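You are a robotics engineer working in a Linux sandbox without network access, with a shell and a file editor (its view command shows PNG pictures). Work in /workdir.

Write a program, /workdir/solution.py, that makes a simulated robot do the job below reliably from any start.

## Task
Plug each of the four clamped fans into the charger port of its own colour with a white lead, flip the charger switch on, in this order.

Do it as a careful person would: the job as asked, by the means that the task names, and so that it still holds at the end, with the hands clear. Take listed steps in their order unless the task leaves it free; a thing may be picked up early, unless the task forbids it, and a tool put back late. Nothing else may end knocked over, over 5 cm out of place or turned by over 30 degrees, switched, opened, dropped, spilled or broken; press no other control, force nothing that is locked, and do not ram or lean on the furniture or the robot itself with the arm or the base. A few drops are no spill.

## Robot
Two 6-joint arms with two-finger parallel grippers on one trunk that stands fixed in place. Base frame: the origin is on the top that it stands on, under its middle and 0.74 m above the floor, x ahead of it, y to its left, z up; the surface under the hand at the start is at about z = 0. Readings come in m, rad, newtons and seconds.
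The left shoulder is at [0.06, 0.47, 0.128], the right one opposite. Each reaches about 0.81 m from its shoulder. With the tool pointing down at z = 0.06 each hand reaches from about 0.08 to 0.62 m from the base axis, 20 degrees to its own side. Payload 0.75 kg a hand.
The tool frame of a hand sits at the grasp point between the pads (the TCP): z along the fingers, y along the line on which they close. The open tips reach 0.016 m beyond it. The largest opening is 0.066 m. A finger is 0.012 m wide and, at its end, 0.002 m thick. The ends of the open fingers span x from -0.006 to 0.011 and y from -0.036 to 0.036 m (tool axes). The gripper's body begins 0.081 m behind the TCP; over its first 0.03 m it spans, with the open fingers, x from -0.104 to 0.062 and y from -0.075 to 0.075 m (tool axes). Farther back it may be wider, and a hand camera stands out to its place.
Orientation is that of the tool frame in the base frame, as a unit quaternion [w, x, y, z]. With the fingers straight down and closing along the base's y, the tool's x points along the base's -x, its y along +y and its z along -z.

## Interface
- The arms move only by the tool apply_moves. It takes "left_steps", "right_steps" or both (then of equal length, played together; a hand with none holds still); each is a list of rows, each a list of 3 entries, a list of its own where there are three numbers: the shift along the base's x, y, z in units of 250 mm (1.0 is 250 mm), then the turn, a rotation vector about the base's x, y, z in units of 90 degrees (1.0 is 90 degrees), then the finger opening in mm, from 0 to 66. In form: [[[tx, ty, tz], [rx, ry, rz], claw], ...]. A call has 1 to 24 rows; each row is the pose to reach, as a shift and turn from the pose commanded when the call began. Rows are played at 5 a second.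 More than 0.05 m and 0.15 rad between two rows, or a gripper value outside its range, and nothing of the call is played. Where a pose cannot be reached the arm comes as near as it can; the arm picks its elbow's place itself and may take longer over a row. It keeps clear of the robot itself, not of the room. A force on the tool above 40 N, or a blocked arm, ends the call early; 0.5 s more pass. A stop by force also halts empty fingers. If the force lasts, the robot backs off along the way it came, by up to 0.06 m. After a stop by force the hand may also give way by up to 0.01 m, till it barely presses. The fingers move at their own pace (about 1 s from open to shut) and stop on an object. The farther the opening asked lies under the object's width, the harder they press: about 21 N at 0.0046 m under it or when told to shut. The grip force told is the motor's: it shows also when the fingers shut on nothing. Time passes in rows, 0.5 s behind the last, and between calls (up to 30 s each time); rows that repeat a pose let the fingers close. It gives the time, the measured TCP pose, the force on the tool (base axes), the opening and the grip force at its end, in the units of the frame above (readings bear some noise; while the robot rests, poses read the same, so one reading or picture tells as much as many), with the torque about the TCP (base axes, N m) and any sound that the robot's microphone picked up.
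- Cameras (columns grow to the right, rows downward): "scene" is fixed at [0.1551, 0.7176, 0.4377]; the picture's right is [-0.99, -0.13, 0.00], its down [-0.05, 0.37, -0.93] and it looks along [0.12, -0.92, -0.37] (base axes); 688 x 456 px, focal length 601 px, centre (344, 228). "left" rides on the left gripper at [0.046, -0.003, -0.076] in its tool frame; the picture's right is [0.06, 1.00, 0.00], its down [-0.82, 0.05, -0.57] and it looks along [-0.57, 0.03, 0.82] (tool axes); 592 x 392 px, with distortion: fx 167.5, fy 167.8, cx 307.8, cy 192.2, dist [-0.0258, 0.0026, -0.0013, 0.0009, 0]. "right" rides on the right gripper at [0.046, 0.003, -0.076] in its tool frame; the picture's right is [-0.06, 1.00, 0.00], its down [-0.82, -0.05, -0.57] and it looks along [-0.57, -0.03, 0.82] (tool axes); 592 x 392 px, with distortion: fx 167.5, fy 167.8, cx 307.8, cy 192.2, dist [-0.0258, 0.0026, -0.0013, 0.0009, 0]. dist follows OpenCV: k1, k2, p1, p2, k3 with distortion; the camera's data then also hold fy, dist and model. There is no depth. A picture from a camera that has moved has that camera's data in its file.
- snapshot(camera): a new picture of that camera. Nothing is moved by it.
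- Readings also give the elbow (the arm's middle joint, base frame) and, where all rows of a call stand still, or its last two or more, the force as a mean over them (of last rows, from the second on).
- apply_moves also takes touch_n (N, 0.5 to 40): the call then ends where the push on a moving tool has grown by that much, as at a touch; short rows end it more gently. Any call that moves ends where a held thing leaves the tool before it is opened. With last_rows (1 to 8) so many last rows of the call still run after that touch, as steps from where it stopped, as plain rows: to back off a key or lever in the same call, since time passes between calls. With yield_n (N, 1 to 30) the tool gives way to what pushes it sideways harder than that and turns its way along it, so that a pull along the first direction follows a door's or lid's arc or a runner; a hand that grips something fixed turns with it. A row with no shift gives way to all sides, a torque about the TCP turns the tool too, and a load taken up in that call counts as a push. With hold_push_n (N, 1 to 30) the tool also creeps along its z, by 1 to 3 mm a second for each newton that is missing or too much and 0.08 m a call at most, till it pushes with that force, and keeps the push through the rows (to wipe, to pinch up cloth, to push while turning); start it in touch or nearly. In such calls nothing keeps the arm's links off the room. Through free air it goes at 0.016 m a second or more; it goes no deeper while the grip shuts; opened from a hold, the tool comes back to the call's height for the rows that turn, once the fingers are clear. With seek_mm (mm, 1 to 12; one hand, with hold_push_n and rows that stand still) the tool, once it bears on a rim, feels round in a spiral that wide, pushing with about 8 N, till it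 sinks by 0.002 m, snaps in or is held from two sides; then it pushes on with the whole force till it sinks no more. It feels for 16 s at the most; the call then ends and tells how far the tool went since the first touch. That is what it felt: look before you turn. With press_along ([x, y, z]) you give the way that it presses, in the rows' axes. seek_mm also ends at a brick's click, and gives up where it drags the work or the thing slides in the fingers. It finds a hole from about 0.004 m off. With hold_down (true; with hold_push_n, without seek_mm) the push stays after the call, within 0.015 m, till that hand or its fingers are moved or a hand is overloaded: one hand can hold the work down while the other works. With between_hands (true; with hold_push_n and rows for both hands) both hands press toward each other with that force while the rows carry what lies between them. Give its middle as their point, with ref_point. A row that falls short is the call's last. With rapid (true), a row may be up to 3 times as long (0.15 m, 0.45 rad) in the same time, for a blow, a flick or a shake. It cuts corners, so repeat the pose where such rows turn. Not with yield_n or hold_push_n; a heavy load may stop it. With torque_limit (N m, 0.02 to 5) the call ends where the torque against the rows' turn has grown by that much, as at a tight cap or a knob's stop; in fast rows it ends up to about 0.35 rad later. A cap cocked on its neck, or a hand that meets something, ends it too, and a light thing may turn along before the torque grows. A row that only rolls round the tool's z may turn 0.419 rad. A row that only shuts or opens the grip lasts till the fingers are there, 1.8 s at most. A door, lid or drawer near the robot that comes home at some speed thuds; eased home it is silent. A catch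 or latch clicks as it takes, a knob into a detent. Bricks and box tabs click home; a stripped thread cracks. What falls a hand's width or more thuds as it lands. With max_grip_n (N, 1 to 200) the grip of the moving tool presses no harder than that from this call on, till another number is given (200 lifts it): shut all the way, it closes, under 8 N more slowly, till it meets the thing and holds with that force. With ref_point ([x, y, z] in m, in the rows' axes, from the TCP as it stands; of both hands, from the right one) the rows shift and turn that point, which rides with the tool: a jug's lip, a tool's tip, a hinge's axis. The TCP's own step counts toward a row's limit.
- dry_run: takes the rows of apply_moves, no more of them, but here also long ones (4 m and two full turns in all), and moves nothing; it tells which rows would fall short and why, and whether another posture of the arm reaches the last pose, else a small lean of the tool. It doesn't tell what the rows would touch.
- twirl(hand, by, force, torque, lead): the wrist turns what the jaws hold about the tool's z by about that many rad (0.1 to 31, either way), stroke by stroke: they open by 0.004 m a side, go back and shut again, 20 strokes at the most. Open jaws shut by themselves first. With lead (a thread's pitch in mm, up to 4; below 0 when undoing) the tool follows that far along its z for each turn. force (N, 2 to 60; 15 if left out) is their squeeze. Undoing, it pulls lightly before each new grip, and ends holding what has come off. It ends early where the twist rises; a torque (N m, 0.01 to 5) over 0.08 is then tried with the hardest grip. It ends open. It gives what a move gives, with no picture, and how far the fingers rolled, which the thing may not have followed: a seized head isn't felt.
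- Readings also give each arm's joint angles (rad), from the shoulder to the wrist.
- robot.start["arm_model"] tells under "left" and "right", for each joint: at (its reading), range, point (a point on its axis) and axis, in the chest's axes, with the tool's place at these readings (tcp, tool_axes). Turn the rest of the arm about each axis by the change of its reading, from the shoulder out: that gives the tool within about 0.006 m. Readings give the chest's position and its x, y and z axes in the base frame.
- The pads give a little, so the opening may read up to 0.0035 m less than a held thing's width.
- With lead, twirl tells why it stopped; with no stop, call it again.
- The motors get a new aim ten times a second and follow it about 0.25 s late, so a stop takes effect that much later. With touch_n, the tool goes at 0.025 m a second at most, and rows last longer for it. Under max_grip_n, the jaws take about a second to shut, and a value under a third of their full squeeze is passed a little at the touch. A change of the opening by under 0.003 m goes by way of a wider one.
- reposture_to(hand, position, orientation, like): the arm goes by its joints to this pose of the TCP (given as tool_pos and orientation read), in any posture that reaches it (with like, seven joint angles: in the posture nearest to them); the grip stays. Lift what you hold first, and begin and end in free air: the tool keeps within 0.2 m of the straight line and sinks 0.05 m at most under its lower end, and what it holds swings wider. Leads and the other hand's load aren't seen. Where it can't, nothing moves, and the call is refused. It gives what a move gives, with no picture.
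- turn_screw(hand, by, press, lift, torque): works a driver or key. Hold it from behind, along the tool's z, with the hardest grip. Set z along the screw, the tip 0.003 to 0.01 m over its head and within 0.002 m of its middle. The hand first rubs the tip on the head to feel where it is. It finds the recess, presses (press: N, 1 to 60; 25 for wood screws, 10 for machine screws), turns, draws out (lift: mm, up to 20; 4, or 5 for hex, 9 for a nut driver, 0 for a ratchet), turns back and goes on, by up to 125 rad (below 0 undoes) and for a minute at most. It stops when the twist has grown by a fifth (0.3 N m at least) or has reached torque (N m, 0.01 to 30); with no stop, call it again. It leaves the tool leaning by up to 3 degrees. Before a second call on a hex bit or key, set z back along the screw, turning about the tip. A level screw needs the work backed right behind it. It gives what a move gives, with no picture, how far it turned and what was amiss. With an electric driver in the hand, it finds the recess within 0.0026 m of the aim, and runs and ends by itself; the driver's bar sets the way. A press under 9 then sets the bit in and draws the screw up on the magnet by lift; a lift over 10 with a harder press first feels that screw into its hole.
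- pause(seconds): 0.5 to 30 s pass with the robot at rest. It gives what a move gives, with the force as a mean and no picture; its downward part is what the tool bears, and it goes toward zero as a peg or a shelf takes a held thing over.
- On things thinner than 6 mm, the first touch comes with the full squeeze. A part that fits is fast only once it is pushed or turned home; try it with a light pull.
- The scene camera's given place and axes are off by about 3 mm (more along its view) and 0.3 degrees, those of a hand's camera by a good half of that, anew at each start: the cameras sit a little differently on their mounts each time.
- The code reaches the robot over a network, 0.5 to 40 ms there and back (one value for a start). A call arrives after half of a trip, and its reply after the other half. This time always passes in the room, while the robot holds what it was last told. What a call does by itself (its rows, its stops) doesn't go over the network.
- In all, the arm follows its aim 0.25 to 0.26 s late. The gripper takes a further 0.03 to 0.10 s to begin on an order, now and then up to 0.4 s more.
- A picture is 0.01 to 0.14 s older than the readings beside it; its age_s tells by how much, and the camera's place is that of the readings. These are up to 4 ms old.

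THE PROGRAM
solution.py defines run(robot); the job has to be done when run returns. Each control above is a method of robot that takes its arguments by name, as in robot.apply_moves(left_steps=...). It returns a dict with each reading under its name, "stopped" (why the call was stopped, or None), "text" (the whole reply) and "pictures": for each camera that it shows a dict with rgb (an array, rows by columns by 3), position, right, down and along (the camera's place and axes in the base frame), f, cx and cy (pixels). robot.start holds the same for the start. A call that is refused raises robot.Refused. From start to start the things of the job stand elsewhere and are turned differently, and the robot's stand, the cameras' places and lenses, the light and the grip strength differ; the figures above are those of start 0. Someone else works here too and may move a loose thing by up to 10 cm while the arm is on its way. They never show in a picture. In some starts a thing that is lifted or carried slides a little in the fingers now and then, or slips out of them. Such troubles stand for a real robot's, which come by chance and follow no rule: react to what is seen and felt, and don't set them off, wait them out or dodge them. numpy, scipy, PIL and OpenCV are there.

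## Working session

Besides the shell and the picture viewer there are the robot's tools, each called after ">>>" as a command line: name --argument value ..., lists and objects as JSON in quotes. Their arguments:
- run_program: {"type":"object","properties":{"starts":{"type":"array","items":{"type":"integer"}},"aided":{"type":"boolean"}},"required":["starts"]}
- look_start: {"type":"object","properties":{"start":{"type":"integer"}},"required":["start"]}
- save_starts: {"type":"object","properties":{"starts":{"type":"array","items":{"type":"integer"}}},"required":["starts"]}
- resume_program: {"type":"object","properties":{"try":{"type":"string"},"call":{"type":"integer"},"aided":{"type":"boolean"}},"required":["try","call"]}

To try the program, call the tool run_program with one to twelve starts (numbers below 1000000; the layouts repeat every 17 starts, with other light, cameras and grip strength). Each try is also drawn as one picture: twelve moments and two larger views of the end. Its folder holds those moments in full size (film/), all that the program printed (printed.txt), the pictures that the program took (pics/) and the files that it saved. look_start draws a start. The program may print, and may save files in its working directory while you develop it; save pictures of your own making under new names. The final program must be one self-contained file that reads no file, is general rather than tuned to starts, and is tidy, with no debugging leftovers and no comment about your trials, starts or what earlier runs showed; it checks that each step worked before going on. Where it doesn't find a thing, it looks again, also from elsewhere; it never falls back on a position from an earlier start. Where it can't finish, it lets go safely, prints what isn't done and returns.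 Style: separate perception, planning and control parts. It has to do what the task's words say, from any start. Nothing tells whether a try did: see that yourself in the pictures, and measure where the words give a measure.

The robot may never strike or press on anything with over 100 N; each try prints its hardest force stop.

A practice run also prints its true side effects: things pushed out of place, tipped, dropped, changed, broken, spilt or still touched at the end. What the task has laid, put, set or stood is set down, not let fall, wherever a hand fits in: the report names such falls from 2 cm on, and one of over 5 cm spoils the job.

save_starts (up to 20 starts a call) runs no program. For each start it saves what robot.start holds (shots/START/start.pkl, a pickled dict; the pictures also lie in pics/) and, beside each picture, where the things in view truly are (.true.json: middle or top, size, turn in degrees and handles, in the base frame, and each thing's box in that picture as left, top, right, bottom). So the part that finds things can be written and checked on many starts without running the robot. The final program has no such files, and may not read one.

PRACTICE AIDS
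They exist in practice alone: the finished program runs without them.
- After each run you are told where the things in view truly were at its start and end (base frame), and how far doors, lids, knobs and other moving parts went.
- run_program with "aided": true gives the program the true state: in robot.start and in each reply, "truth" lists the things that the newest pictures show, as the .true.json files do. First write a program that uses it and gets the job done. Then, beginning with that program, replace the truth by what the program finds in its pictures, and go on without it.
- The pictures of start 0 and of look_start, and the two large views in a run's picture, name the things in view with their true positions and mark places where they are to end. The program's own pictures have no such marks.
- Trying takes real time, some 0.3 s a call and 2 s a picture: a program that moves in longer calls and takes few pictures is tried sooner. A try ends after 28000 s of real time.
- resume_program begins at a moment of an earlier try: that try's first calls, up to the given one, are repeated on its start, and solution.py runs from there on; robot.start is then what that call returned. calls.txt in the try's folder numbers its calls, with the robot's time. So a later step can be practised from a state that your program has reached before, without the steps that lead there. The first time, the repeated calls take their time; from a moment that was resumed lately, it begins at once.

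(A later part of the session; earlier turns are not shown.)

```bash
cd /workdir; ls; ls src dev bak; wc -l src/*; cat dev/build.py; cat dev/rec.py
```

```text
bak
dev
exp
pics
runs
shots
solution.py
src
start0
tables
view
bak:
src_010
src_013
src_015
src_016
src_017
src_018
src_019

dev:
__pycache__
aims.py
aims2.py
an1.py
an2.py
an3.py
ba.pkl
ba.py
build.py
cal.py
col.py
ed.py
fing.py
grab.py
grab1.py
grab_fit.py
grab_sight.py
hook.py
joints.py
layouts.py
lg.sh
lib0.py
mont.py
over.py
pics.py
rec.py
show.py
t_3d.py
t_3d2.py
t_cal.py
t_clut.py
t_col.py
t_fan.py
t_glare.py
t_held.py
t_held2.py
t_lay.py
t_loop.py
t_map.py
t_nudge.py
t_nudge2.py
t_ord.py
t_order.py
t_plan.py
t_play.py
t_rig.py
t_rig2.py
t_sight.py
t_sight2.py
t_sight3.py
t_spot.py
t_strap.py
t_sw.py
t_sw2.py
t_tab.py
tab.py
tri.py
zoom.py

src:
00_head.py
10_shapes.py
20_picture.py
30_map.py
35_rig.py
40_table.py
60_eyes.py
65_plan.py
70_arm.py
80_job.py
   164 src/00_head.py
   218 src/10_shapes.py
   200 src/20_picture.py
   196 src/30_map.py
   103 src/35_rig.py
   285 src/40_table.py
    90 src/60_eyes.py
   425 src/65_plan.py
   216 src/70_arm.py
   358 src/80_job.py
  2255 total
"""build.py [final | EXPERIMENT.py]: concatenate src/*.py into solution.py"""
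import sys,glob
def source(): return ''.join(open(f).read() for f in sorted(glob.glob('/workdir/src/*.py')))
if __name__=='__main__':
    text=source(); arg=sys.argv[1] if len(sys.argv)>1 else None
    if arg!='final':
        if arg: text+='\n\n'+open(arg).read()
        text+='\n\n'+open('/workdir/dev/hook.py').read()
    open('/workdir/solution.py','w').write(text); compile(text,'solution.py','exec'); print('built',len(text.splitlines()),'lines')
"""load recordings / replay them"""
import pickle,cv2,numpy as np,sys,glob
sys.path.insert(0,'/workdir/dev')
import build
np.set_printoptions(suppress=True,linewidth=200)
def folder(run):
    return run if run.startswith('/') else glob.glob(f'/workdir/runs/{run}')[0]
def load(run):
    out=[]
    with open(folder(run)+'/rec.pkl','rb') as f:
        while True:
            try: out.append(pickle.load(f))
            except (EOFError,pickle.UnpicklingError): break
    return out
def thaw(r):
    r=dict(r)
    if r.get('pictures'): r['pictures']={k:dict(v,rgb=cv2.imdecode(v['rgb'],1)) for k,v in r['pictures'].items()}
    return r
class End(BaseException): pass
class Replay:
    class Refused(Exception): pass
    def __init__(s,run,stop=None):
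        s.rec=load(run); s.start=s.last=thaw(s.rec[0][2]); s.n=0; s.stop=stop or len(s.rec)-1
    def __getattr__(s,name):
        def call(**kw):
            if s.n>=s.stop: raise End('end')
            s.n+=1; nm,k,r=s.rec[s.n]
            if nm!=name: raise End(f'diverged at {s.n}: {nm} vs {name}')
            if 'refused' in r: raise s.Refused(r['refused'])
            s.last=thaw(r); return s.last
        return call
def module(extra=None):
    g={'__name__':'sol'}; text=build.source()+('\n\n'+open(extra).read() if extra else '')
    open('/tmp/sol_dev.py','w').write(text); exec(compile(text,'/tmp/sol_dev.py','exec'),g); return g
```

```bash
cd /workdir; cat src/00_head.py src/10_shapes.py src/20_picture.py
```

```text
"""Plug each clamped fan into the charger port of its colour, then switch the charger on.

The hand cameras are fitted to the known shapes of the charger and the fans. That tells where
these stand and calibrates both arms, which then put in one plug after another under sight.
"""
from collections import namedtuple
from dataclasses import dataclass
from functools import cache, partial
from itertools import chain, permutations, product

import cv2
import numpy as np
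from scipy import ndimage

MM = 0.001
SIDES = ("left", "right")


class Trouble(Exception):
    """A step did not work; the message says what was seen or felt."""


# ======================================================================================
# Geometry
# ======================================================================================

def pose(turn=None, at=(0.0, 0.0, 0.0)):
    out = np.eye(4)
    if turn is not None:
        out[:3, :3] = turn
    out[:3, 3] = at
    return out


def rotation(vector):
    return cv2.Rodrigues(np.asarray(vector, float))[0]


def rotation_vector(turn):
    return cv2.Rodrigues(np.ascontiguousarray(turn))[0].ravel()


def nearest_rotation(matrix):
    left, _, right = np.linalg.svd(matrix)
    return left @ right


def from_quaternion(quaternion):
    w, axis = quaternion[0], np.asarray(quaternion[1:], float)
    size = np.linalg.norm(axis)
    return rotation(axis / max(size, 1e-12) * 2 * np.arctan2(size, w))


def shift(x=0.0, y=0.0, z=0.0):
    return pose(at=(x, y, z))


def twist(vector):
    """The pose made of a shift (first three numbers) and a rotation vector (last three)."""
    return pose(rotation(vector[3:]), vector[:3])


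def untwist(placed):
    return np.r_[placed[:3, 3], rotation_vector(placed[:3, :3])]


def on_table(x, y, heading, z=0.0):
    return pose(rotation((0, 0, heading)), (x, y, z))


def inverse(placed):
    return pose(placed[:3, :3].T, -placed[:3, :3].T @ placed[:3, 3])


def carry(placed, points):
    return np.asarray(points, float) @ placed[:3, :3].T + placed[:3, 3]


def gap(target, start):
    """Shift and rotation vector, in base axes, that take one pose to another."""
    return np.r_[target[:3, 3] - start[:3, 3], rotation_vector(target[:3, :3] @ start[:3, :3].T)]


def part_way(start, target, part):
    """The pose that lies so far along the straight way from one pose to another."""
    way = part * gap(target, start)
    return pose(rotation(way[3:]) @ start[:3, :3], start[:3, 3] + way[:3])


def heading_of(placed):
    return np.arctan2(placed[1, 0], placed[0, 0])


def wrap(angle):
    return (angle + np.pi) % (2 * np.pi) - np.pi


def unit(vectors):
    return vectors / (np.linalg.norm(vectors, axis=-1, keepdims=True) + 1e-12)


def lattice(xs, ys, zs):
    """All of the points, in metres, that have these coordinates in mm."""
    return np.stack(np.meshgrid(xs, ys, zs, indexing="ij"), -1) * MM


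def hand_pose(at, heading=0.0, lean=0.0):
    """The tool pointing down, leaned so that the fingers point towards the heading."""
    down = np.diag([-1.0, 1.0, -1.0])
    return pose(rotation((0, 0, heading)) @ rotation((0, -lean, 0)) @ down, at)


class Kinematics:
    """One arm's joints, from the model that the robot gives."""

    def __init__(self, model, chest):
        self.used = [k for k, axis in enumerate(model["axis"]) if np.linalg.norm(axis) > 0.5]
        self.zero = np.array(model["at"])[self.used]
        self.limits = np.array(model["range"])[self.used]
        self.points = carry(chest, np.array(model["point"])[self.used])
        self.axes = unit(np.array(model["axis"])[self.used]) @ chest[:3, :3].T
        self.tool = chest @ pose(nearest_rotation(np.array(model["tool_axes"]).T), model["tcp"])

    def _links(self, joints):
        links = [np.eye(4)]
        for axis, point, angle in zip(self.axes, self.points, joints - self.zero):
            turn = rotation(axis * angle)
            links.append(links[-1] @ pose(turn, point - turn @ point))
        return np.array(links)

    def forward(self, joints):
        return self._links(joints)[-1] @ self.tool

    def jacobian(self, joints):
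        links = self._links(joints)
        tool = links[-1] @ self.tool
        axes = np.einsum("kij,kj->ki", links[:-1, :3, :3], self.axes)
        return np.vstack([np.cross(axes, tool[:3, 3] - self._pivots(links)).T, axes.T]), tool

    def _pivots(self, links):
        return np.einsum("kij,kj->ki", links[:-1, :3, :3], self.points) + links[:-1, :3, 3]

    def pivots(self, joints):
        return self._pivots(self._links(joints))

    def solve(self, target, near):
        """Joint angles for a tool pose, found from a nearby posture, and whether they reach it."""
        joints = np.array(near, float)
        for _ in range(25):
            jacobian, tool = self.jacobian(joints)
            miss = gap(target, tool)
            if np.abs(miss).max() < 1e-6:
                return joints, True
            step = np.linalg.solve(jacobian.T @ jacobian + 1e-5 * np.eye(6), jacobian.T @ miss)
            joints = np.clip(joints + step * min(1.0, 0.4 / np.abs(step).max()), *self.limits.T)
        return joints, False


def read_joints(reply, side, kinematics):
    """An arm's joint angles; the tool's position sharpens their coarse readings."""
    rough = np.array(reply[f"{side}_joint angles"])[kinematics.used]
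    jacobian, tool = kinematics.jacobian(rough)
    slopes, miss = jacobian[:3], np.array(reply[f"{side}_tool_pos"]) - tool[:3, 3]
    return rough + slopes.T @ np.linalg.solve(slopes @ slopes.T + 0.01 * np.eye(3), miss)


# ======================================================================================
# Perception: what the things look like
# ======================================================================================

GREEN, WHITE, PINK, PURPLE, YELLOW, BLUE, BROWN, RED, HOLE, BLACK = (1 << k for k in range(10))
COLOURS = {"pink": PINK, "purple": PURPLE, "yellow": YELLOW, "blue": BLUE}
COLOURED = PINK | PURPLE | YELLOW | BLUE

# A straight edge: its ends, a way that leads out of the thing, the radius of its rounding,
# and the colours that may be seen on its inner and outer side.
Edge = namedtuple("Edge", "start end outward radius inside outside")


class Block:
    """A box with rounded edges; what shows of it is its outline."""

    def __init__(self, low, high, radius=0.0, inside=0, outside=0):
        self.low, self.high = (np.array(low) + radius) * MM, (np.array(high) - radius) * MM
        self.look = radius * MM, inside, outside

    def edges(self, eye):
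        for along, first, second in product(range(3), (-1, 1), (-1, 1)):
            i, j = (along + 1) % 3, (along + 2) % 3
            outward = np.zeros(3)
            outward[[i, j]] = first, second
            start = np.where(outward > 0, self.high, self.low)
            facing = outward * (eye - start) > 0
            if facing[i] != facing[j]:
                end = start.copy()
                start[along], end[along] = self.low[along] + 0.7 * MM, self.high[along] - 0.7 * MM
                yield Edge(start, end, outward, *self.look)

    def covers(self, eye, points, margin=0.3 * MM):
        """Whether the lines of sight through these points meet the block."""
        margin += self.look[0]
        crossings = (np.array([self.low - margin, self.high + margin])[:, None] - eye) / (points - eye + 1e-12)
        return crossings.min(0).max(1) < crossings.max(0).min(1)

    def holds(self, points, margin):
        return ((points > self.low - margin) & (points < self.high + margin)).all(-1)


class Stub(Block):
    """A block of which the far end doesn't show."""

    def edges(self, eye):
        return (edge for edge in super().edges(eye) if edge.outward[0] <= 0)


class Outline:
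    """The common outline of some blocks."""

    PIECES = 16

    def __init__(self, *blocks):
        self.blocks = blocks

    def edges(self, eye):
        for block in self.blocks:
            for edge in block.edges(eye):
                ends = np.linspace(edge.start, edge.end, self.PIECES + 1)
                middles = (ends[1:] + ends[:-1]) / 2 + unit(edge.outward) * edge.radius
                free = ~np.any([other.covers(eye, middles) for other in self.blocks if other is not block], axis=0)
                for (run,) in ndimage.find_objects(ndimage.label(free)[0]):
                    yield edge._replace(start=ends[run.start], end=ends[run.stop])


class Patch:
    """A rectangle on a face, given by its middle and two half sides (first x second: outward)."""

    def __init__(self, middle, first, second, inside, outside, corner):
        self.middle, self.first, self.second = (np.array(v) * MM for v in (middle, first, second))
        self.look = 0.0, inside, outside
        self.corner = corner * MM

    def edges(self, eye):
        if unit(eye - self.middle) @ unit(np.cross(self.first, self.second)) < 0.15:
            return
        for sign, (out, along) in product((-1, 1), permutations((self.first, self.second))):
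            along = along - unit(along) * self.corner
            middle = self.middle + sign * out
            yield Edge(middle - along, middle + along, sign * out, *self.look)


class Line:
    """An edge that shows from wherever it is looked at."""

    def __init__(self, start, end, outward, inside, outside, radius=0.0):
        self.edge = Edge(np.array(start) * MM, np.array(end) * MM, np.array(outward, float),
                         radius * MM, inside, outside)

    def edges(self, eye):
        yield self.edge


# Sizes in mm. The charger and a fan have their origin on the table under the middle of the face
# with the sockets, x into that face, z up. A plug has it in the middle of its body, x to its tip.
CHARGER_HALF_WIDTH, CHARGER_DEPTH, CHARGER_HEIGHT = 95.15, 90.4, 59.6
PORT_PLACES, PORT_HEIGHT, PORT_HALF = (63.0, 21.0, -21.0, -63.0), 32.4, (6.55, 2.8)
FAN_SOCKET_HEIGHT, FAN_SOCKET_HALF = 48.9, (4.8, 1.7)
FAN_HALF_WIDTH, FAN_HANDLE_TOP, PLATE_HALF_WIDTH = 21.25, 61.4, 41.8
PLUG_HALF_LENGTH, PLUG_ROUNDING = 13.0, 1.15
SLEEVE_LENGTH, SLEEVE_RADIUS, CABLE_LENGTH = 7.0, 3.0, 330.0
ROCKER_HEIGHT, ROCKER_HALF, BEZEL_HEIGHT, BEZEL_HALF = 64.8, (12.2, 7.7), 60.6, (15.2, 10.35)

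PlugKind = namedtuple("PlugKind", "name half_width half_height blade blade_half")
WIDE = PlugKind("wide plug", 8.5, 4.85, 9.0, (6.0, 2.25))
NARROW = PlugKind("narrow plug", 6.5, 4.35, 7.0, (4.2, 1.3))
KINDS = (NARROW, WIDE)
# A short piece of cable is found and taken much like a plug.
CABLE = PlugKind("cable", 1.9, 1.9, 0.0, None)

CHARGER_SOLID = Block((0, -CHARGER_HALF_WIDTH, -9), (100, CHARGER_HALF_WIDTH, 67))
FAN_SOLIDS = (Block((0, -FAN_HALF_WIDTH, -9), (45, FAN_HALF_WIDTH, FAN_HANDLE_TOP)),
              Block((12, -PLATE_HALF_WIDTH, -9), (45, PLATE_HALF_WIDTH, 6)),
              Block((40, -PLATE_HALF_WIDTH, -9), (200, PLATE_HALF_WIDTH, 85)))
TRUNK_SOLIDS = (Block((-50, -50, -9), (45, 50, 70)), Block((-200, -30, 0), (18, 30, 600)))


@dataclass(eq=False)
class Plug:
    kind: PlugKind
    pose: np.ndarray
    quality: float = 1.0

    @property
    def at(self):
        return self.pose[:3, 3]

    @property
    def tail(self):
        return carry(self.pose, (-(PLUG_HALF_LENGTH + SLEEVE_LENGTH) * MM, 0, 0))


def other_end(kind):
    return WIDE if kind is NARROW else NARROW


def charger_shape(port_colours):
    shape = [Block((0, -CHARGER_HALF_WIDTH, 0), (CHARGER_DEPTH, CHARGER_HALF_WIDTH, CHARGER_HEIGHT),
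                   3.0, WHITE, GREEN | BROWN)]
    for y, name in zip(PORT_PLACES, port_colours):
        colour = COLOURS[name]
        shape += [
            Patch((0, y, 36.0), (0, 0, 19.6), (0, 18.0, 0), colour, WHITE, 3.0),
            Patch((0, y, PORT_HEIGHT), (0, 0, PORT_HALF[1]), (0, PORT_HALF[0], 0), HOLE, colour, 1.0),
            Patch((9.8, y, CHARGER_HEIGHT), (8.15, 0, 0), (0, 17.9, 0), colour, WHITE, 2.0)]
    return shape


def fan_shape(name):
    colour = COLOURS[name]
    return [
        Patch((0, 0, FAN_SOCKET_HEIGHT), (0, 0, FAN_SOCKET_HALF[1]), (0, FAN_SOCKET_HALF[0], 0),
              HOLE, colour, 0.7),
        Stub((0, -FAN_HALF_WIDTH, 36.9), (45, FAN_HALF_WIDTH, FAN_HANDLE_TOP), 5.4, colour, GREEN | BROWN | WHITE),
        Stub((12.3, -PLATE_HALF_WIDTH, 0), (199, PLATE_HALF_WIDTH, 5.8), 0.0, BROWN, GREEN),
        Line((40.2, -28, 5.8), (40.2, 28, 5.8), (0, 0, -1), WHITE, BROWN)]


def switch_shape():
    """The switch's bezel and the far end of its rocker, about a point on the table under them."""
    x, y = ROCKER_HALF[0], ROCKER_HALF[1] - 1.5
    return (Block((*-np.array(BEZEL_HALF), CHARGER_HEIGHT), (*BEZEL_HALF, BEZEL_HEIGHT), 0.0, BLACK | HOLE, WHITE),
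            Line((x, -y, ROCKER_HEIGHT), (x, y, ROCKER_HEIGHT), (1, 0, 1), RED, BLACK | HOLE | WHITE))


def plug_blocks(kind, behind):
    """A plug's body, its sleeve and its blade."""
    half = np.array([PLUG_HALF_LENGTH, kind.half_width, kind.half_height])
    blade, sleeve = np.array([0, *kind.blade_half]), np.array([0, SLEEVE_RADIUS, SLEEVE_RADIUS])
    return (Block(-half, half, PLUG_ROUNDING, WHITE, behind),
            Block(-sleeve - (half[0] + SLEEVE_LENGTH, 0, 0), sleeve, 0.9 * SLEEVE_RADIUS, WHITE, behind),
            Block(-blade, blade + (half[0] + kind.blade, 0, 0), 0.4, WHITE | COLOURED | BLACK, behind))


def own_blocks(kind):
    """The room that a plug with the first part of its cable, or a piece of cable, takes up."""
    radius = CABLE.half_width
    if kind is CABLE:
        return [Block((-40, -radius, -radius), (40, radius, radius))]
    return [*plug_blocks(kind, 0), Block((-55, -radius, -kind.half_height), (0, radius, radius))]


def lying_shape(kind, ground=GREEN):
    if kind is CABLE:
        return [Line((-8, 0, 0), (8, 0, 0), (0, side, 0), WHITE, ground, kind.half_width) for side in (-1, 1)]
    return [Outline(*plug_blocks(kind, ground))]


def bladeless_shape(kind):
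    """A plug seen from behind, in the fingers or in a socket, where its blade hardly shows."""
    behind = GREEN | BLACK | BROWN | COLOURED
    x, y, z = PLUG_HALF_LENGTH - PLUG_ROUNDING, kind.half_width - 2, kind.half_height - PLUG_ROUNDING
    return [Outline(*plug_blocks(kind, behind)[:2]),
            Line((x, -y, z), (x, y, z), (1, 0, 1), WHITE, behind | WHITE, PLUG_ROUNDING)]


def plug_tip(kind):
    return np.array([(PLUG_HALF_LENGTH + kind.blade) * MM, 0.0, 0.0])


FINGER_TIP_REAR, FINGER_TIP_FRONT = (7.3, 0.0, 16.9), (-1.5, 0.0, 16.8)


def finger_shape(opening):
    """The fingers' outline near their tips, in the tool frame."""
    shape = []
    for side in (-1, 1):
        for start, end, outward in ((FINGER_TIP_REAR, FINGER_TIP_FRONT, (0, -1, 0.3)),
                                    (FINGER_TIP_FRONT, (-20.07, 5.12, -34.31), (-1, -1, 0)),
                                    ((8.35, 2.29, 16.13), (16.48, 20.19, -24.83), (1, 0, 0.3))):
            mirror, apart = np.array([1, side, 1]), np.array([0, side * opening / MM / 2, 0])
            shape.append(Line(start * mirror + apart, end * mirror + apart, outward * mirror,
                              BLACK, GREEN | WHITE | COLOURED))
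    return shape


# ======================================================================================
# Perception: pictures
# ======================================================================================

def white_balance(rgb):
    """Channel gains that make the bright, pale parts of a picture grey."""
    pixels = rgb.reshape(-1, 3).astype(np.float32)
    most, least = pixels.max(1), pixels.min(1)
    pale = pixels[(most - least < 0.27 * most) & (most > 110) & (most < 250)]
    if len(pale) < 200:
        return np.ones(3, np.float32)
    return 1 / np.median(pale / pale.mean(1, keepdims=True), axis=0)


def name_colours(image):
    """For each pixel, the set of colours (as bits) that it may have."""
    hue, sat, val = cv2.split(cv2.cvtColor(cv2.GaussianBlur(image, (0, 0), 0.6) / 255,
                                           cv2.COLOR_RGB2HSV))
    tests = {
        GREEN: (hue > 110) & (hue < 178) & (sat > 0.14) & (val > 0.1),
        WHITE: (sat < 0.16) & (val > 0.3),
        PINK: (hue > 310) & (hue < 356) & (sat > 0.16) & (sat < 0.6) & (val > 0.28),
        PURPLE: (hue > 235) & (hue < 290) & (sat > 0.16) & (val > 0.25),
        YELLOW: (hue > 42) & (hue < 72) & (sat > 0.3) & (val > 0.28),
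        BLUE: (hue > 188) & (hue < 222) & (sat > 0.28) & (val > 0.25),
        BROWN: ((hue < 38) | (hue > 352)) & (sat > 0.22) & (val < 0.6) & (val > 0.08),
        RED: ((hue < 14) | (hue > 348)) & (sat > 0.58) & (val > 0.35),
        HOLE: val < 0.6 * cv2.dilate(val, np.ones((9, 9))),
        BLACK: (val < 0.3) & (sat < 0.45)}
    names = np.zeros(hue.shape, np.int16)
    for colour, passed in tests.items():
        names[passed] |= colour
    return names


def paleness(image):
    """For each pixel, from 0 to 1, how far it stands out white from the table round it."""
    least = image.min(2)
    ground = cv2.morphologyEx(cv2.GaussianBlur(least, (0, 0), 1.0), cv2.MORPH_OPEN, np.ones((51, 51)))
    contrast = (least - cv2.blur(ground, (15, 15))) / (least + 30)
    return np.clip(2.2 * contrast - 0.35, 0, 1) * np.clip(4.0 * least / (image.max(2) + 1) - 1.6, 0, 1)


# Model points (in the thing's own frame) matched to edges in a picture: where each edge was
# found, its normal in the picture, and how many points were looked for.
Matches = namedtuple("Matches", "points pixels normals tried")


class Picture:
    """One picture, with the camera's pose as read and as it is believed to be."""

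    def __init__(self, data, gains):
        self.image = data["rgb"].astype(np.float32) * gains.astype(np.float32)
        self.colours, self.pale = name_colours(self.image), paleness(self.image)
        self.read_pose = pose(nearest_rotation(np.c_[data["right"], data["down"], data["along"]]),
                              data["position"])
        self.pose = self.read_pose
        self.focal = np.array([data["f"], data.get("fy", data["f"])], float)
        self.centre = np.array([data["cx"], data["cy"]], float)
        self.distortion = np.array(data.get("dist", np.zeros(5)), float)
        self.size = np.array(self.colours.shape[::-1])

    def depth(self, points):
        return (points - self.pose[:3, 3]) @ self.pose[:3, 2]

    def project(self, points):
        local = (points - self.pose[:3, 3]) @ self.pose[:3, :3]
        flat = np.clip(local[..., :2] / np.maximum(local[..., 2:], 1e-4), -3, 3)
        x, y = flat[..., 0], flat[..., 1]
        k1, k2, p1, p2, k3 = self.distortion
        r2 = x * x + y * y
        scale = 1 + r2 * (k1 + r2 * (k2 + r2 * k3))
        return np.stack([x * scale + 2 * p1 * x * y + p2 * (r2 + 2 * x * x),
                         y * scale + p1 * (r2 + 2 * y * y) + 2 * p2 * x * y], -1) * self.focal + self.centre

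    def inside(self, points, border=4):
        pixels = self.project(points)
        return (self.depth(points) > 0.02) & (pixels > border).all(-1) & (pixels < self.size - 1 - border).all(-1)

    def pixel_size(self, point):
        """How many metres a pixel spans at a point."""
        return self.depth(point) / self.focal[0]

    def on_plane(self, pixels, height):
        """Where the rays through these pixels meet a level plane."""
        matrix = np.array([[self.focal[0], 0, self.centre[0]], [0, self.focal[1], self.centre[1]], [0, 0, 1]])
        flat = cv2.undistortPoints(np.array(pixels, float).reshape(-1, 1, 2), matrix, self.distortion)[:, 0]
        rays = np.c_[flat, np.ones(len(flat))] @ self.pose[:3, :3].T
        return self.pose[:3, 3] + rays * ((height - self.pose[2, 3]) / np.minimum(rays[:, 2:], -1e-6))

    def sample(self, layer, points, smooth=cv2.INTER_NEAREST):
        """A layer's values where a 2-D array of points shows; 0 outside the picture."""
        pixels = np.where(self.depth(points)[..., None] > 0.02, self.project(points), -9).astype(np.float32)
        return cv2.remap(layer, pixels[..., 0], pixels[..., 1], smooth)

    def slopes(self, points, normals):
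        """How fast each point's image crosses its edge as the point moves (pixels per metre)."""
        here = self.project(points)
        return np.stack([((self.project(points + step) - here) * normals).sum(1) / 1e-5
                         for step in 1e-5 * np.eye(3)], 1)

    def match(self, shape, placed, reach, spacing=2.5):
        """Look for a shape's edges within `reach` pixels of where it is expected."""
        eye = carry(inverse(placed), self.pose[:3, 3])
        edges = [edge for part in shape for edge in part.edges(eye)]
        if not edges:
            return Matches(np.zeros((0, 3)), np.zeros((0, 2)), np.zeros((0, 2)), 0)
        start, end, outward, radius, inside, outside = map(np.array, zip(*edges))
        lengths = np.linalg.norm(self.project(carry(placed, start)) - self.project(carry(placed, end)), axis=1)
        counts = np.clip(lengths / spacing, 1, 30).astype(int)
        which = np.repeat(np.arange(len(edges)), counts)
        part = np.concatenate([(np.arange(count) + 0.5) / count for count in counts])
        along = (end - start)[which]
        points = start[which] + along * part[:, None]
        across = unit(np.cross(along, points - eye))
        across *= np.sign((across * outward[which]).sum(1))[:, None]
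        points = points + across * radius[which, None]

        pixels = self.project(carry(placed, points))
        tangent = unit(self.project(carry(placed, points + 0.01 * along)) - pixels)
        normals = np.c_[tangent[:, 1], -tangent[:, 0]]
        outwards = self.project(carry(placed, points + 1e-4 * across)) - pixels
        normals *= np.sign((outwards * normals).sum(1))[:, None]
        offsets, found = self._find_steps(pixels, normals, inside[which], outside[which], reach)
        shown = self.inside(carry(placed, points))
        found &= shown
        return Matches(points[found], (pixels + normals * offsets[:, None])[found], normals[found], shown.sum())

    def _find_steps(self, pixels, normals, inside, outside, reach):
        """Along each normal, the sharpest nearby step from the inner to the outer colour."""
        offsets = np.arange(-reach - 3, reach + 3.01, 0.5)
        lines = (pixels[:, None] + normals[:, None] * offsets[None, :, None]).astype(np.float32)
        values = cv2.remap(self.image, lines[..., 0], lines[..., 1], cv2.INTER_CUBIC)
        names = cv2.remap(self.colours, lines[..., 0], lines[..., 1], cv2.INTER_NEAREST)
        steep = np.zeros(names.shape)
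        steep[:, 2:-2] = np.linalg.norm(values[:, 4:] - values[:, :-4], axis=2)

        def moved(rows, by):
            return rows[..., 6 + by:len(offsets) - 6 + by]

        before, here, after = moved(steep, -1), moved(steep, 0), moved(steep, 1)
        fits = (moved(names, -2) | moved(names, -3) | moved(names, -4)) & inside[:, None] > 0
        fits &= (moved(names, 3) | moved(names, 4) | moved(names, 5)) & outside[:, None] > 0
        fits &= (here >= before) & (here > after) & (here > 12)
        score = fits * here * np.exp(-(moved(offsets, 0) / reach) ** 2)
        best = np.arange(len(score)), score.argmax(1)
        bend = np.minimum(before[best] - 2 * here[best] + after[best], -1e-6)
        fine = np.clip(0.25 * (before[best] - after[best]) / bend, -0.25, 0.25)
        return moved(offsets, 0)[best[1]] + fine, score[best] > 0

    def misses(self, matches, placed):
        """For each match, how far (pixels) the found edge lies beyond the model's."""
        return ((matches.pixels - self.project(carry(placed, matches.points))) * matches.normals).sum(1)


def edge_weights(misses, reach):
    """Weights (1 / pixels squared) that let stray matches count for little."""
    scale = max(0.4, reach / 5)
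    return 1 / (1 + (misses / scale) ** 2) / (1.5 * scale) ** 2


def narrowing(reach):
    """Search ranges, in pixels, from a given one down to the finest."""
    ranges = []
    while reach > 2.6:
        ranges.append(round(reach * 2) / 2)
        reach *= 0.6
    return ranges + [2.0, 2.0]


# A fitted pose, the share of the looked-for edge points that agree with it, and their number.
Fit = namedtuple("Fit", "pose share count")


def fit_pose(pictures, shape, expected, spread, reach, start=None):
    """Fit a shape to some pictures; `spread` is the doubt in its pose, in its own axes."""
    stiffness = np.diag(1 / np.asarray(spread, float) ** 2)
    change = np.zeros(6) if start is None else untwist(inverse(expected) @ start)
    for now in narrowing(reach):
        matched = [picture.match(shape, expected @ twist(change), now, spacing=1.5) for picture in pictures]
        for _ in range(3):
            placed, information, pull = expected @ twist(change), stiffness.copy(), -stiffness @ change
            for picture, matches in zip(pictures, matched):
                misses = picture.misses(matches, placed)
                slopes = picture.slopes(carry(placed, matches.points), matches.normals) @ expected[:3, :3]
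                rows = np.c_[slopes, np.cross(matches.points @ rotation(change[3:]).T, slopes)]
                weighted = rows.T * edge_weights(misses, now)
                information += weighted @ rows
                pull += weighted @ misses
            change = change + np.linalg.solve(information, pull)
    placed = expected @ twist(change)
    good = sum(np.exp(-(picture.misses(matches, placed) / 0.9) ** 2).sum()
               for picture, matches in zip(pictures, matched))
    return Fit(placed, good / max(sum(matches.tried for matches in matched), 1), good)


def best_fit(fits):
    return max(fits, key=lambda fit: fit.share)
```

```bash
cd /workdir; cat src/30_map.py src/35_rig.py
```

```text
# ======================================================================================
# Perception: where the fixed things stand, and where the hands truly are
# ======================================================================================

class Calibration:
    """A Kalman filter over the arms' errors and the places of the charger and the fans.

    An arm's error is an offset of its foot, of each joint and of its hand, and a small rest that
    changes with the posture.
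    """

    FOOT, JOINTS, HAND, REST = (slice(6 * k, 6 * k + 6) for k in range(4))
    ARM_SPREAD = np.repeat([8 * MM, 0.012, 0.03, 0.045, 1.5 * MM, 0.01, 0.3 * MM, 0.0025], 3)
    THING_SPREAD = np.array([0.04, 0.04, 0.15])
    THINGS = ("charger", *COLOURS)

    def __init__(self, kinematics):
        self.kinematics = kinematics
        self.index = {side: np.arange(24) + 24 * k for k, side in enumerate(SIDES)}
        self.index.update({name: np.arange(3) + 48 + 3 * k for k, name in enumerate(self.THINGS)})
        self.state = np.zeros(48 + 3 * len(self.THINGS))
        self.mean = self.state.copy()
        spread = np.r_[self.ARM_SPREAD, self.ARM_SPREAD, np.tile(self.THING_SPREAD, len(self.THINGS))]
        self.covariance = np.diag(spread ** 2)
        self.mounts, self.shapes, self.last_joints = {}, {}, {}
        self.confirmed = set()
        self.ports = None

    def remount(self, side, mount):
        """Take a better place of the camera on its hand; the camera itself stays where it is."""
        hand = self.index[side][self.HAND]
        self.state[hand] = self.mean[hand] = untwist(twist(self.state[hand]) @ self.mounts[side] @ inverse(mount))
        self.mounts[side] = mount

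    def anchor(self):
        """Take the charger's place as exact, so that all that is measured later refers to it."""
        index = self.index["charger"]
        shared = self.covariance[:, index]
        self.covariance = self.covariance - shared @ np.linalg.solve(shared[index] + 1e-10 * np.eye(3), shared.T)

    def add(self, name, shape, place):
        """Begin, or begin anew, to follow a thing from a rough place."""
        index = self.index[name]
        self.shapes[name] = shape
        self.state[index] = self.mean[index] = place
        self.covariance[index, :] = self.covariance[:, index] = 0.0
        self.covariance[index, index] = self.THING_SPREAD ** 2

    def refit(self, name, pictures):
        """Fit a fan to many pictures, from several places, in case it has settled on the wrong edges."""
        placed, index = self.thing(name), self.index[name]
        pictures = [picture for picture in pictures if picture.inside(placed[:3, 3])]
        for picture in pictures:
            self.place(picture)
        starts = (placed @ shift(x * MM, y * MM) for x, y in ((0, 0), (-3, 0), (3, 0), (-6, 0), (6, 0), (0, -3), (0, 3)))
        spread = (0.01, 0.01, 0.01 * MM, 1e-4, 1e-4, 0.05)
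        fits = [fit_pose(pictures, self.shapes[name], placed, spread, 2.0, start) for start in starts]
        found = best_fit(fits).pose
        note(" refit", name, [(round(float((inverse(placed) @ f.pose)[0, 3] / MM), 1), round(f.count)) for f in fits])
        if np.linalg.norm((found - placed)[:3, 3]) > 0.8 * MM:
            self.state[index] = self.mean[index] = (*found[:2, 3], heading_of(found))
            self.covariance[index, index] += np.array([0.5 * MM, 0.5 * MM, 0.005]) ** 2

    def thing(self, name):
        return on_table(*self.state[self.index[name]])

    def socket(self, colour, kind):
        """The mouth of the socket that takes this colour's plug of this kind; x points into it."""
        if kind is NARROW:
            return self.thing(colour) @ shift(z=FAN_SOCKET_HEIGHT * MM)
        return self.thing("charger") @ shift(y=PORT_PLACES[self.ports.index(colour)] * MM, z=PORT_HEIGHT * MM)

    def seat(self, colour, kind):
        """The pose of a plug that is home in that socket."""
        return self.socket(colour, kind) @ shift(x=-PLUG_HALF_LENGTH * MM)

    def loop(self, colour):
        """Points (x, y) along the half ellipse that a lead forms between the sockets of a colour."""
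        ends = np.array([Plug(kind, self.seat(colour, kind)).tail[:2] for kind in KINDS])
        half = (ends[0] - ends[1]) / 2
        depth = np.sqrt(max(2 * (CABLE_LENGTH * MM / np.pi) ** 2 - half @ half, 1e-4))
        angles = np.linspace(0, np.pi, 40)[:, None]
        return ends.mean(0) + np.cos(angles) * half - np.sin(angles) * depth * self.thing(colour)[:2, 0]

    def solids(self):
        """(pose, block) for the room that the charger, the fans and the robot's trunk take up."""
        return [(self.thing("charger"), CHARGER_SOLID), *product(map(self.thing, COLOURS), FAN_SOLIDS),
                *product([np.eye(4)], TRUNK_SOLIDS)]

    def _foot(self, side, errors):
        shoulder = shift(*self.kinematics[side].points[1])
        return shoulder @ twist(errors[self.FOOT]) @ inverse(shoulder)

    def _hand(self, side, joints, errors):
        return (self._foot(side, errors) @ self.kinematics[side].forward(joints + errors[self.JOINTS])
                @ twist(errors[self.HAND] + errors[self.REST]))

    def hand(self, side, joints):
        """Where the hand truly is at these joint readings."""
        return self._hand(side, joints, self.state[self.index[side]])

    def joints(self, side, target, near):
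        """The joint readings at which the hand truly has this pose, and whether there are any."""
        errors = self.state[self.index[side]]
        plain = inverse(self._foot(side, errors)) @ target @ inverse(twist(errors[self.HAND] + errors[self.REST]))
        joints, reached = self.kinematics[side].solve(plain, near + errors[self.JOINTS])
        return joints - errors[self.JOINTS], reached

    def _camera(self, picture):
        """Set the picture's pose from the state; give how each of the arm's errors moves it."""
        errors, mount = self.state[self.index[picture.side]], self.mounts[picture.side]
        picture.hand = self._hand(picture.side, picture.joints, errors)
        picture.pose = picture.hand @ mount
        return np.array([gap(self._hand(picture.side, picture.joints, errors + step) @ mount, picture.pose)
                         for step in 1e-4 * np.eye(24)]).T / 1e-4

    def place(self, picture):
        picture.hand = self.hand(picture.side, picture.joints)
        picture.pose = picture.hand @ self.mounts[picture.side]

    def _rows(self, picture, camera, name, matches):
        """The misses of a thing's matches and how they depend on the state."""
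        placed = self.thing(name)
        points = carry(placed, matches.points)
        slopes = picture.slopes(points, matches.normals)
        rows = np.zeros((len(points), len(self.state)))
        rows[:, self.index[picture.side]] = np.c_[-slopes, np.cross(slopes, points - picture.pose[:3, 3])] @ camera
        rows[:, self.index[name]] = np.c_[slopes[:, :2], np.cross(points - placed[:3, 3], slopes)[:, 2]]
        return picture.misses(matches, placed), rows

    def _age(self, picture):
        """Let the posture-bound rest fade by how far the arm has moved since its last picture."""
        moved = np.abs(picture.joints - self.last_joints.get(picture.side, picture.joints)).max()
        self.last_joints[picture.side] = picture.joints
        kept = 0.95 * np.exp(-moved / 0.4)
        rest = self.index[picture.side][self.REST]
        self.state[rest] *= kept
        self.mean[rest] *= kept
        self.covariance[rest, :] *= kept
        self.covariance[:, rest] *= kept
        self.covariance[rest, rest] += (1 - kept ** 2) * self.ARM_SPREAD[self.REST] ** 2

    def _settle(self, picture, groups, prior, steps):
        """Fit the state to groups of (thing, matches, reach). Give its information matrix."""
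        for _ in range(steps):
            camera = self._camera(picture)
            information, pull = prior.copy(), prior @ (self.mean - self.state)
            for name, matches, reach in groups:
                misses, rows = self._rows(picture, camera, name, matches)
                weighted = rows.T * edge_weights(misses, reach)
                information += weighted @ rows
                pull += weighted @ misses
            self.state = self.state + np.linalg.solve(information, pull)
        return information

    def learn(self, picture, reach, sightings=None):
        """Take in a picture and set its pose. Give whether enough of its edges agreed.

        `sightings` are rough matches that tell which thing is which before the edges are sought.
        """
        self._age(picture)
        before, prior = self.state.copy(), np.linalg.inv(self.covariance)
        rough = [(name, matches, 25.0) for name, matches in (sightings or {}).items()]
        if rough:
            self._settle(picture, rough, prior, 5)
        for now in narrowing(reach):
            self.place(picture)
            edges = [(name, picture.match(shape, self.thing(name), now), now) for name, shape in self.shapes.items()]
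            information = self._settle(picture, edges + rough, prior, 2)
        self.place(picture)
        good = {name: (np.abs(picture.misses(matches, self.thing(name))) < 0.8).sum() for name, matches, _ in edges}
        picture.surprise = (self.state - self.mean) @ prior @ (self.state - self.mean)
        picture.good = sum(good.values())
        if picture.good < max(25, 0.55 * sum(len(matches.points) for _, matches, _ in edges)) or picture.surprise > 120:
            self.state = before
            self.place(picture)
            return False
        self.mean, self.covariance = self.state.copy(), np.linalg.inv(information)
        self.confirmed |= {name for name, matches, _ in edges if good[name] > max(35, 0.35 * matches.tried)}
        return True


def camera_mount(pictures, nominal):
    """Where a camera truly sits on its hand, from the fingers' outline in its pictures."""
    found = []
    for picture in pictures:
        kept, picture.pose = picture.pose, nominal
        fit = fit_pose([picture], finger_shape(picture.opening), np.eye(4), [2 * MM] * 3 + [0.003] * 3, 10)
        picture.pose = kept
        if fit.count >= 60:
            found.append(untwist(fit.pose))
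    if not found:
        raise Trouble("the fingers don't show in the hand camera's pictures")
    return inverse(twist(np.median(found, axis=0))) @ nominal


# ======================================================================================
# Perception: finding the charger and the fans by their colours
# ======================================================================================

# A level rectangle of a thing (mm, its own frame) and a colour that it has or lacks.
Swatch = namedtuple("Swatch", "x y z half_x half_y colour has")


def swatches_of(name):
    if name == "charger":
        return [*(Swatch(0, y, 24, 3, 12, COLOURED, True) for y in PORT_PLACES),
                Swatch(0, 0, 45, 3, 75, COLOURED, True), Swatch(9, 0, 60, 6, 75, COLOURED, True),
                Swatch(33, 0, 60, 9, 81, WHITE, True), Swatch(0, 0, 6, 3, 81, WHITE, True),
                Swatch(-12, 0, 6, 3, 81, GREEN, True), Swatch(-21, 0, 6, 6, 81, COLOURED | BROWN, False),
                Swatch(0, 90, 36, 3, 3, COLOURED, False), Swatch(0, -90, 36, 3, 3, COLOURED, False)]
    colour = COLOURS[name]
    return [Swatch(18, 0, 60, 15, 15, colour, True), Swatch(0, 0, 42, 3, 12, colour, True),
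            Swatch(-9, 0, 36, 6, 15, colour, False), Swatch(24, 33, 60, 9, 6, colour, False),
            Swatch(24, -33, 60, 9, 6, colour, False), Swatch(51, 0, 60, 3, 15, colour, False),
            Swatch(78, 0, 60, 9, 15, colour | BLACK, True), Swatch(24, 0, 6, 9, 36, BROWN | colour, True),
            Swatch(21, 0, 6, 6, 39, GREEN, False)]


def search_table(picture, names):
    """For each thing, how well its swatches fit (0 to 1) at their best place, and that place."""
    cell = 3
    xs, ys = np.arange(200, 750, cell), np.arange(-700, 700, cell)
    best = {name: (0.0, None) for name in names}
    for heading in np.radians([0, -8, 8, -18, 18]):
        turn = on_table(0, 0, heading)
        layers = {}
        for name in names:
            logs, swatches = 0.0, swatches_of(name)
            for x, y, z, half_x, half_y, colour, has in swatches:
                if z not in layers:
                    layers[z] = picture.sample(picture.colours, carry(turn, lattice(xs, ys, [z])[:, :, 0]))
                size = half_y // cell * 2 + 1, half_x // cell * 2 + 1
                share = cv2.blur((layers[z] & colour > 0).astype(np.float32), size)
                logs = logs + np.roll(np.log(0.02 + (share if has else 1 - share)), (-x // cell, -y // cell), (0, 1))
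            score = cv2.GaussianBlur(np.exp(logs / len(swatches)), (0, 0), 0.7) - 0.05 * abs(heading)
            i, j = np.unravel_index(score.argmax(), score.shape)
            if score[i, j] > best[name][0]:
                best[name] = score[i, j], np.r_[carry(turn, (xs[i] * MM, ys[j] * MM, 0))[:2], heading]
    return best


def port_colours(picture, place):
    """The ports' colours, in the order of PORT_PLACES."""
    patches = (lattice([0], y + np.arange(-12, 13), np.arange(20, 52))[0] for y in PORT_PLACES)
    seen = [picture.sample(picture.colours, carry(on_table(*place), patch)) for patch in patches]
    return max(permutations(COLOURS),
               key=lambda order: sum((names & COLOURS[name] > 0).sum() for names, name in zip(seen, order)))


def read_switch(picture, charger):
    """The place of the charger's red rocker and whether it is on, that is, down at its far end.

    None if it doesn't show.
    """
    xs, ys = np.arange(25, CHARGER_DEPTH), np.arange(-CHARGER_HALF_WIDTH, CHARGER_HALF_WIDTH)
    grid = lattice(xs, ys, [ROCKER_HEIGHT])[:, :, 0]
    red = picture.sample(picture.colours, carry(charger, grid)) & RED > 0
    if red.sum() < 2.5 * np.prod(ROCKER_HALF):
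        return None
    bezel, far_end = switch_shape()
    expected = charger @ shift(*np.median(grid[red], axis=0)[:2])
    fit = fit_pose([picture], [bezel], expected, (3 * MM, 2 * MM, 0.1 * MM, 0.001, 0.001, 0.01), 5.0)
    matches = picture.match([far_end], fit.pose, 7.0, spacing=1.0)
    if fit.share < 0.3 or len(matches.points) < 4:
        return None
    raised = np.median(picture.misses(matches, fit.pose)) * picture.pixel_size(fit.pose[:3, 3])
    note(" switch", round(fit.share, 2), (inverse(charger) @ fit.pose)[:3, 3].round(4), len(matches.points), round(raised * 1000, 2))
    return fit.pose, raised < 0.3 * MM


def sighting(picture, place, points):
    """Rough matches that pin some points of a thing to where they show at this place."""
    points = np.repeat(np.array(points) * MM, 2, axis=0)
    normals = np.tile(np.eye(2), (len(points) // 2, 1))
    return Matches(points, picture.project(carry(on_table(*place), points)), normals, len(points))


def spot_rig(picture, calibration):
    """Find the charger and the fans in a picture; add new ones to the calibration."""
    found = search_table(picture, calibration.THINGS)
    score, place = found.pop("charger")
    sightings = {}
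    if score > 0.66:
        if "charger" not in calibration.confirmed:
            calibration.ports = port_colours(picture, place)
            calibration.add("charger", charger_shape(calibration.ports), place)
        sightings["charger"] = sighting(picture, place, [(0, y, PORT_HEIGHT) for y in PORT_PLACES] * 3)
    if "charger" not in calibration.shapes:
        return sightings
    charger = calibration.thing("charger")
    for name, (score, place) in found.items():
        if score > 0.85 and abs(carry(inverse(charger), (*place[:2], 0))[1]) > CHARGER_HALF_WIDTH * MM:
            if name not in calibration.confirmed:
                calibration.add(name, fan_shape(name), (*place[:2], heading_of(charger)))
            sightings[name] = sighting(picture, place, [(15, 0, FAN_HANDLE_TOP)] * 4)
    return sightings
```

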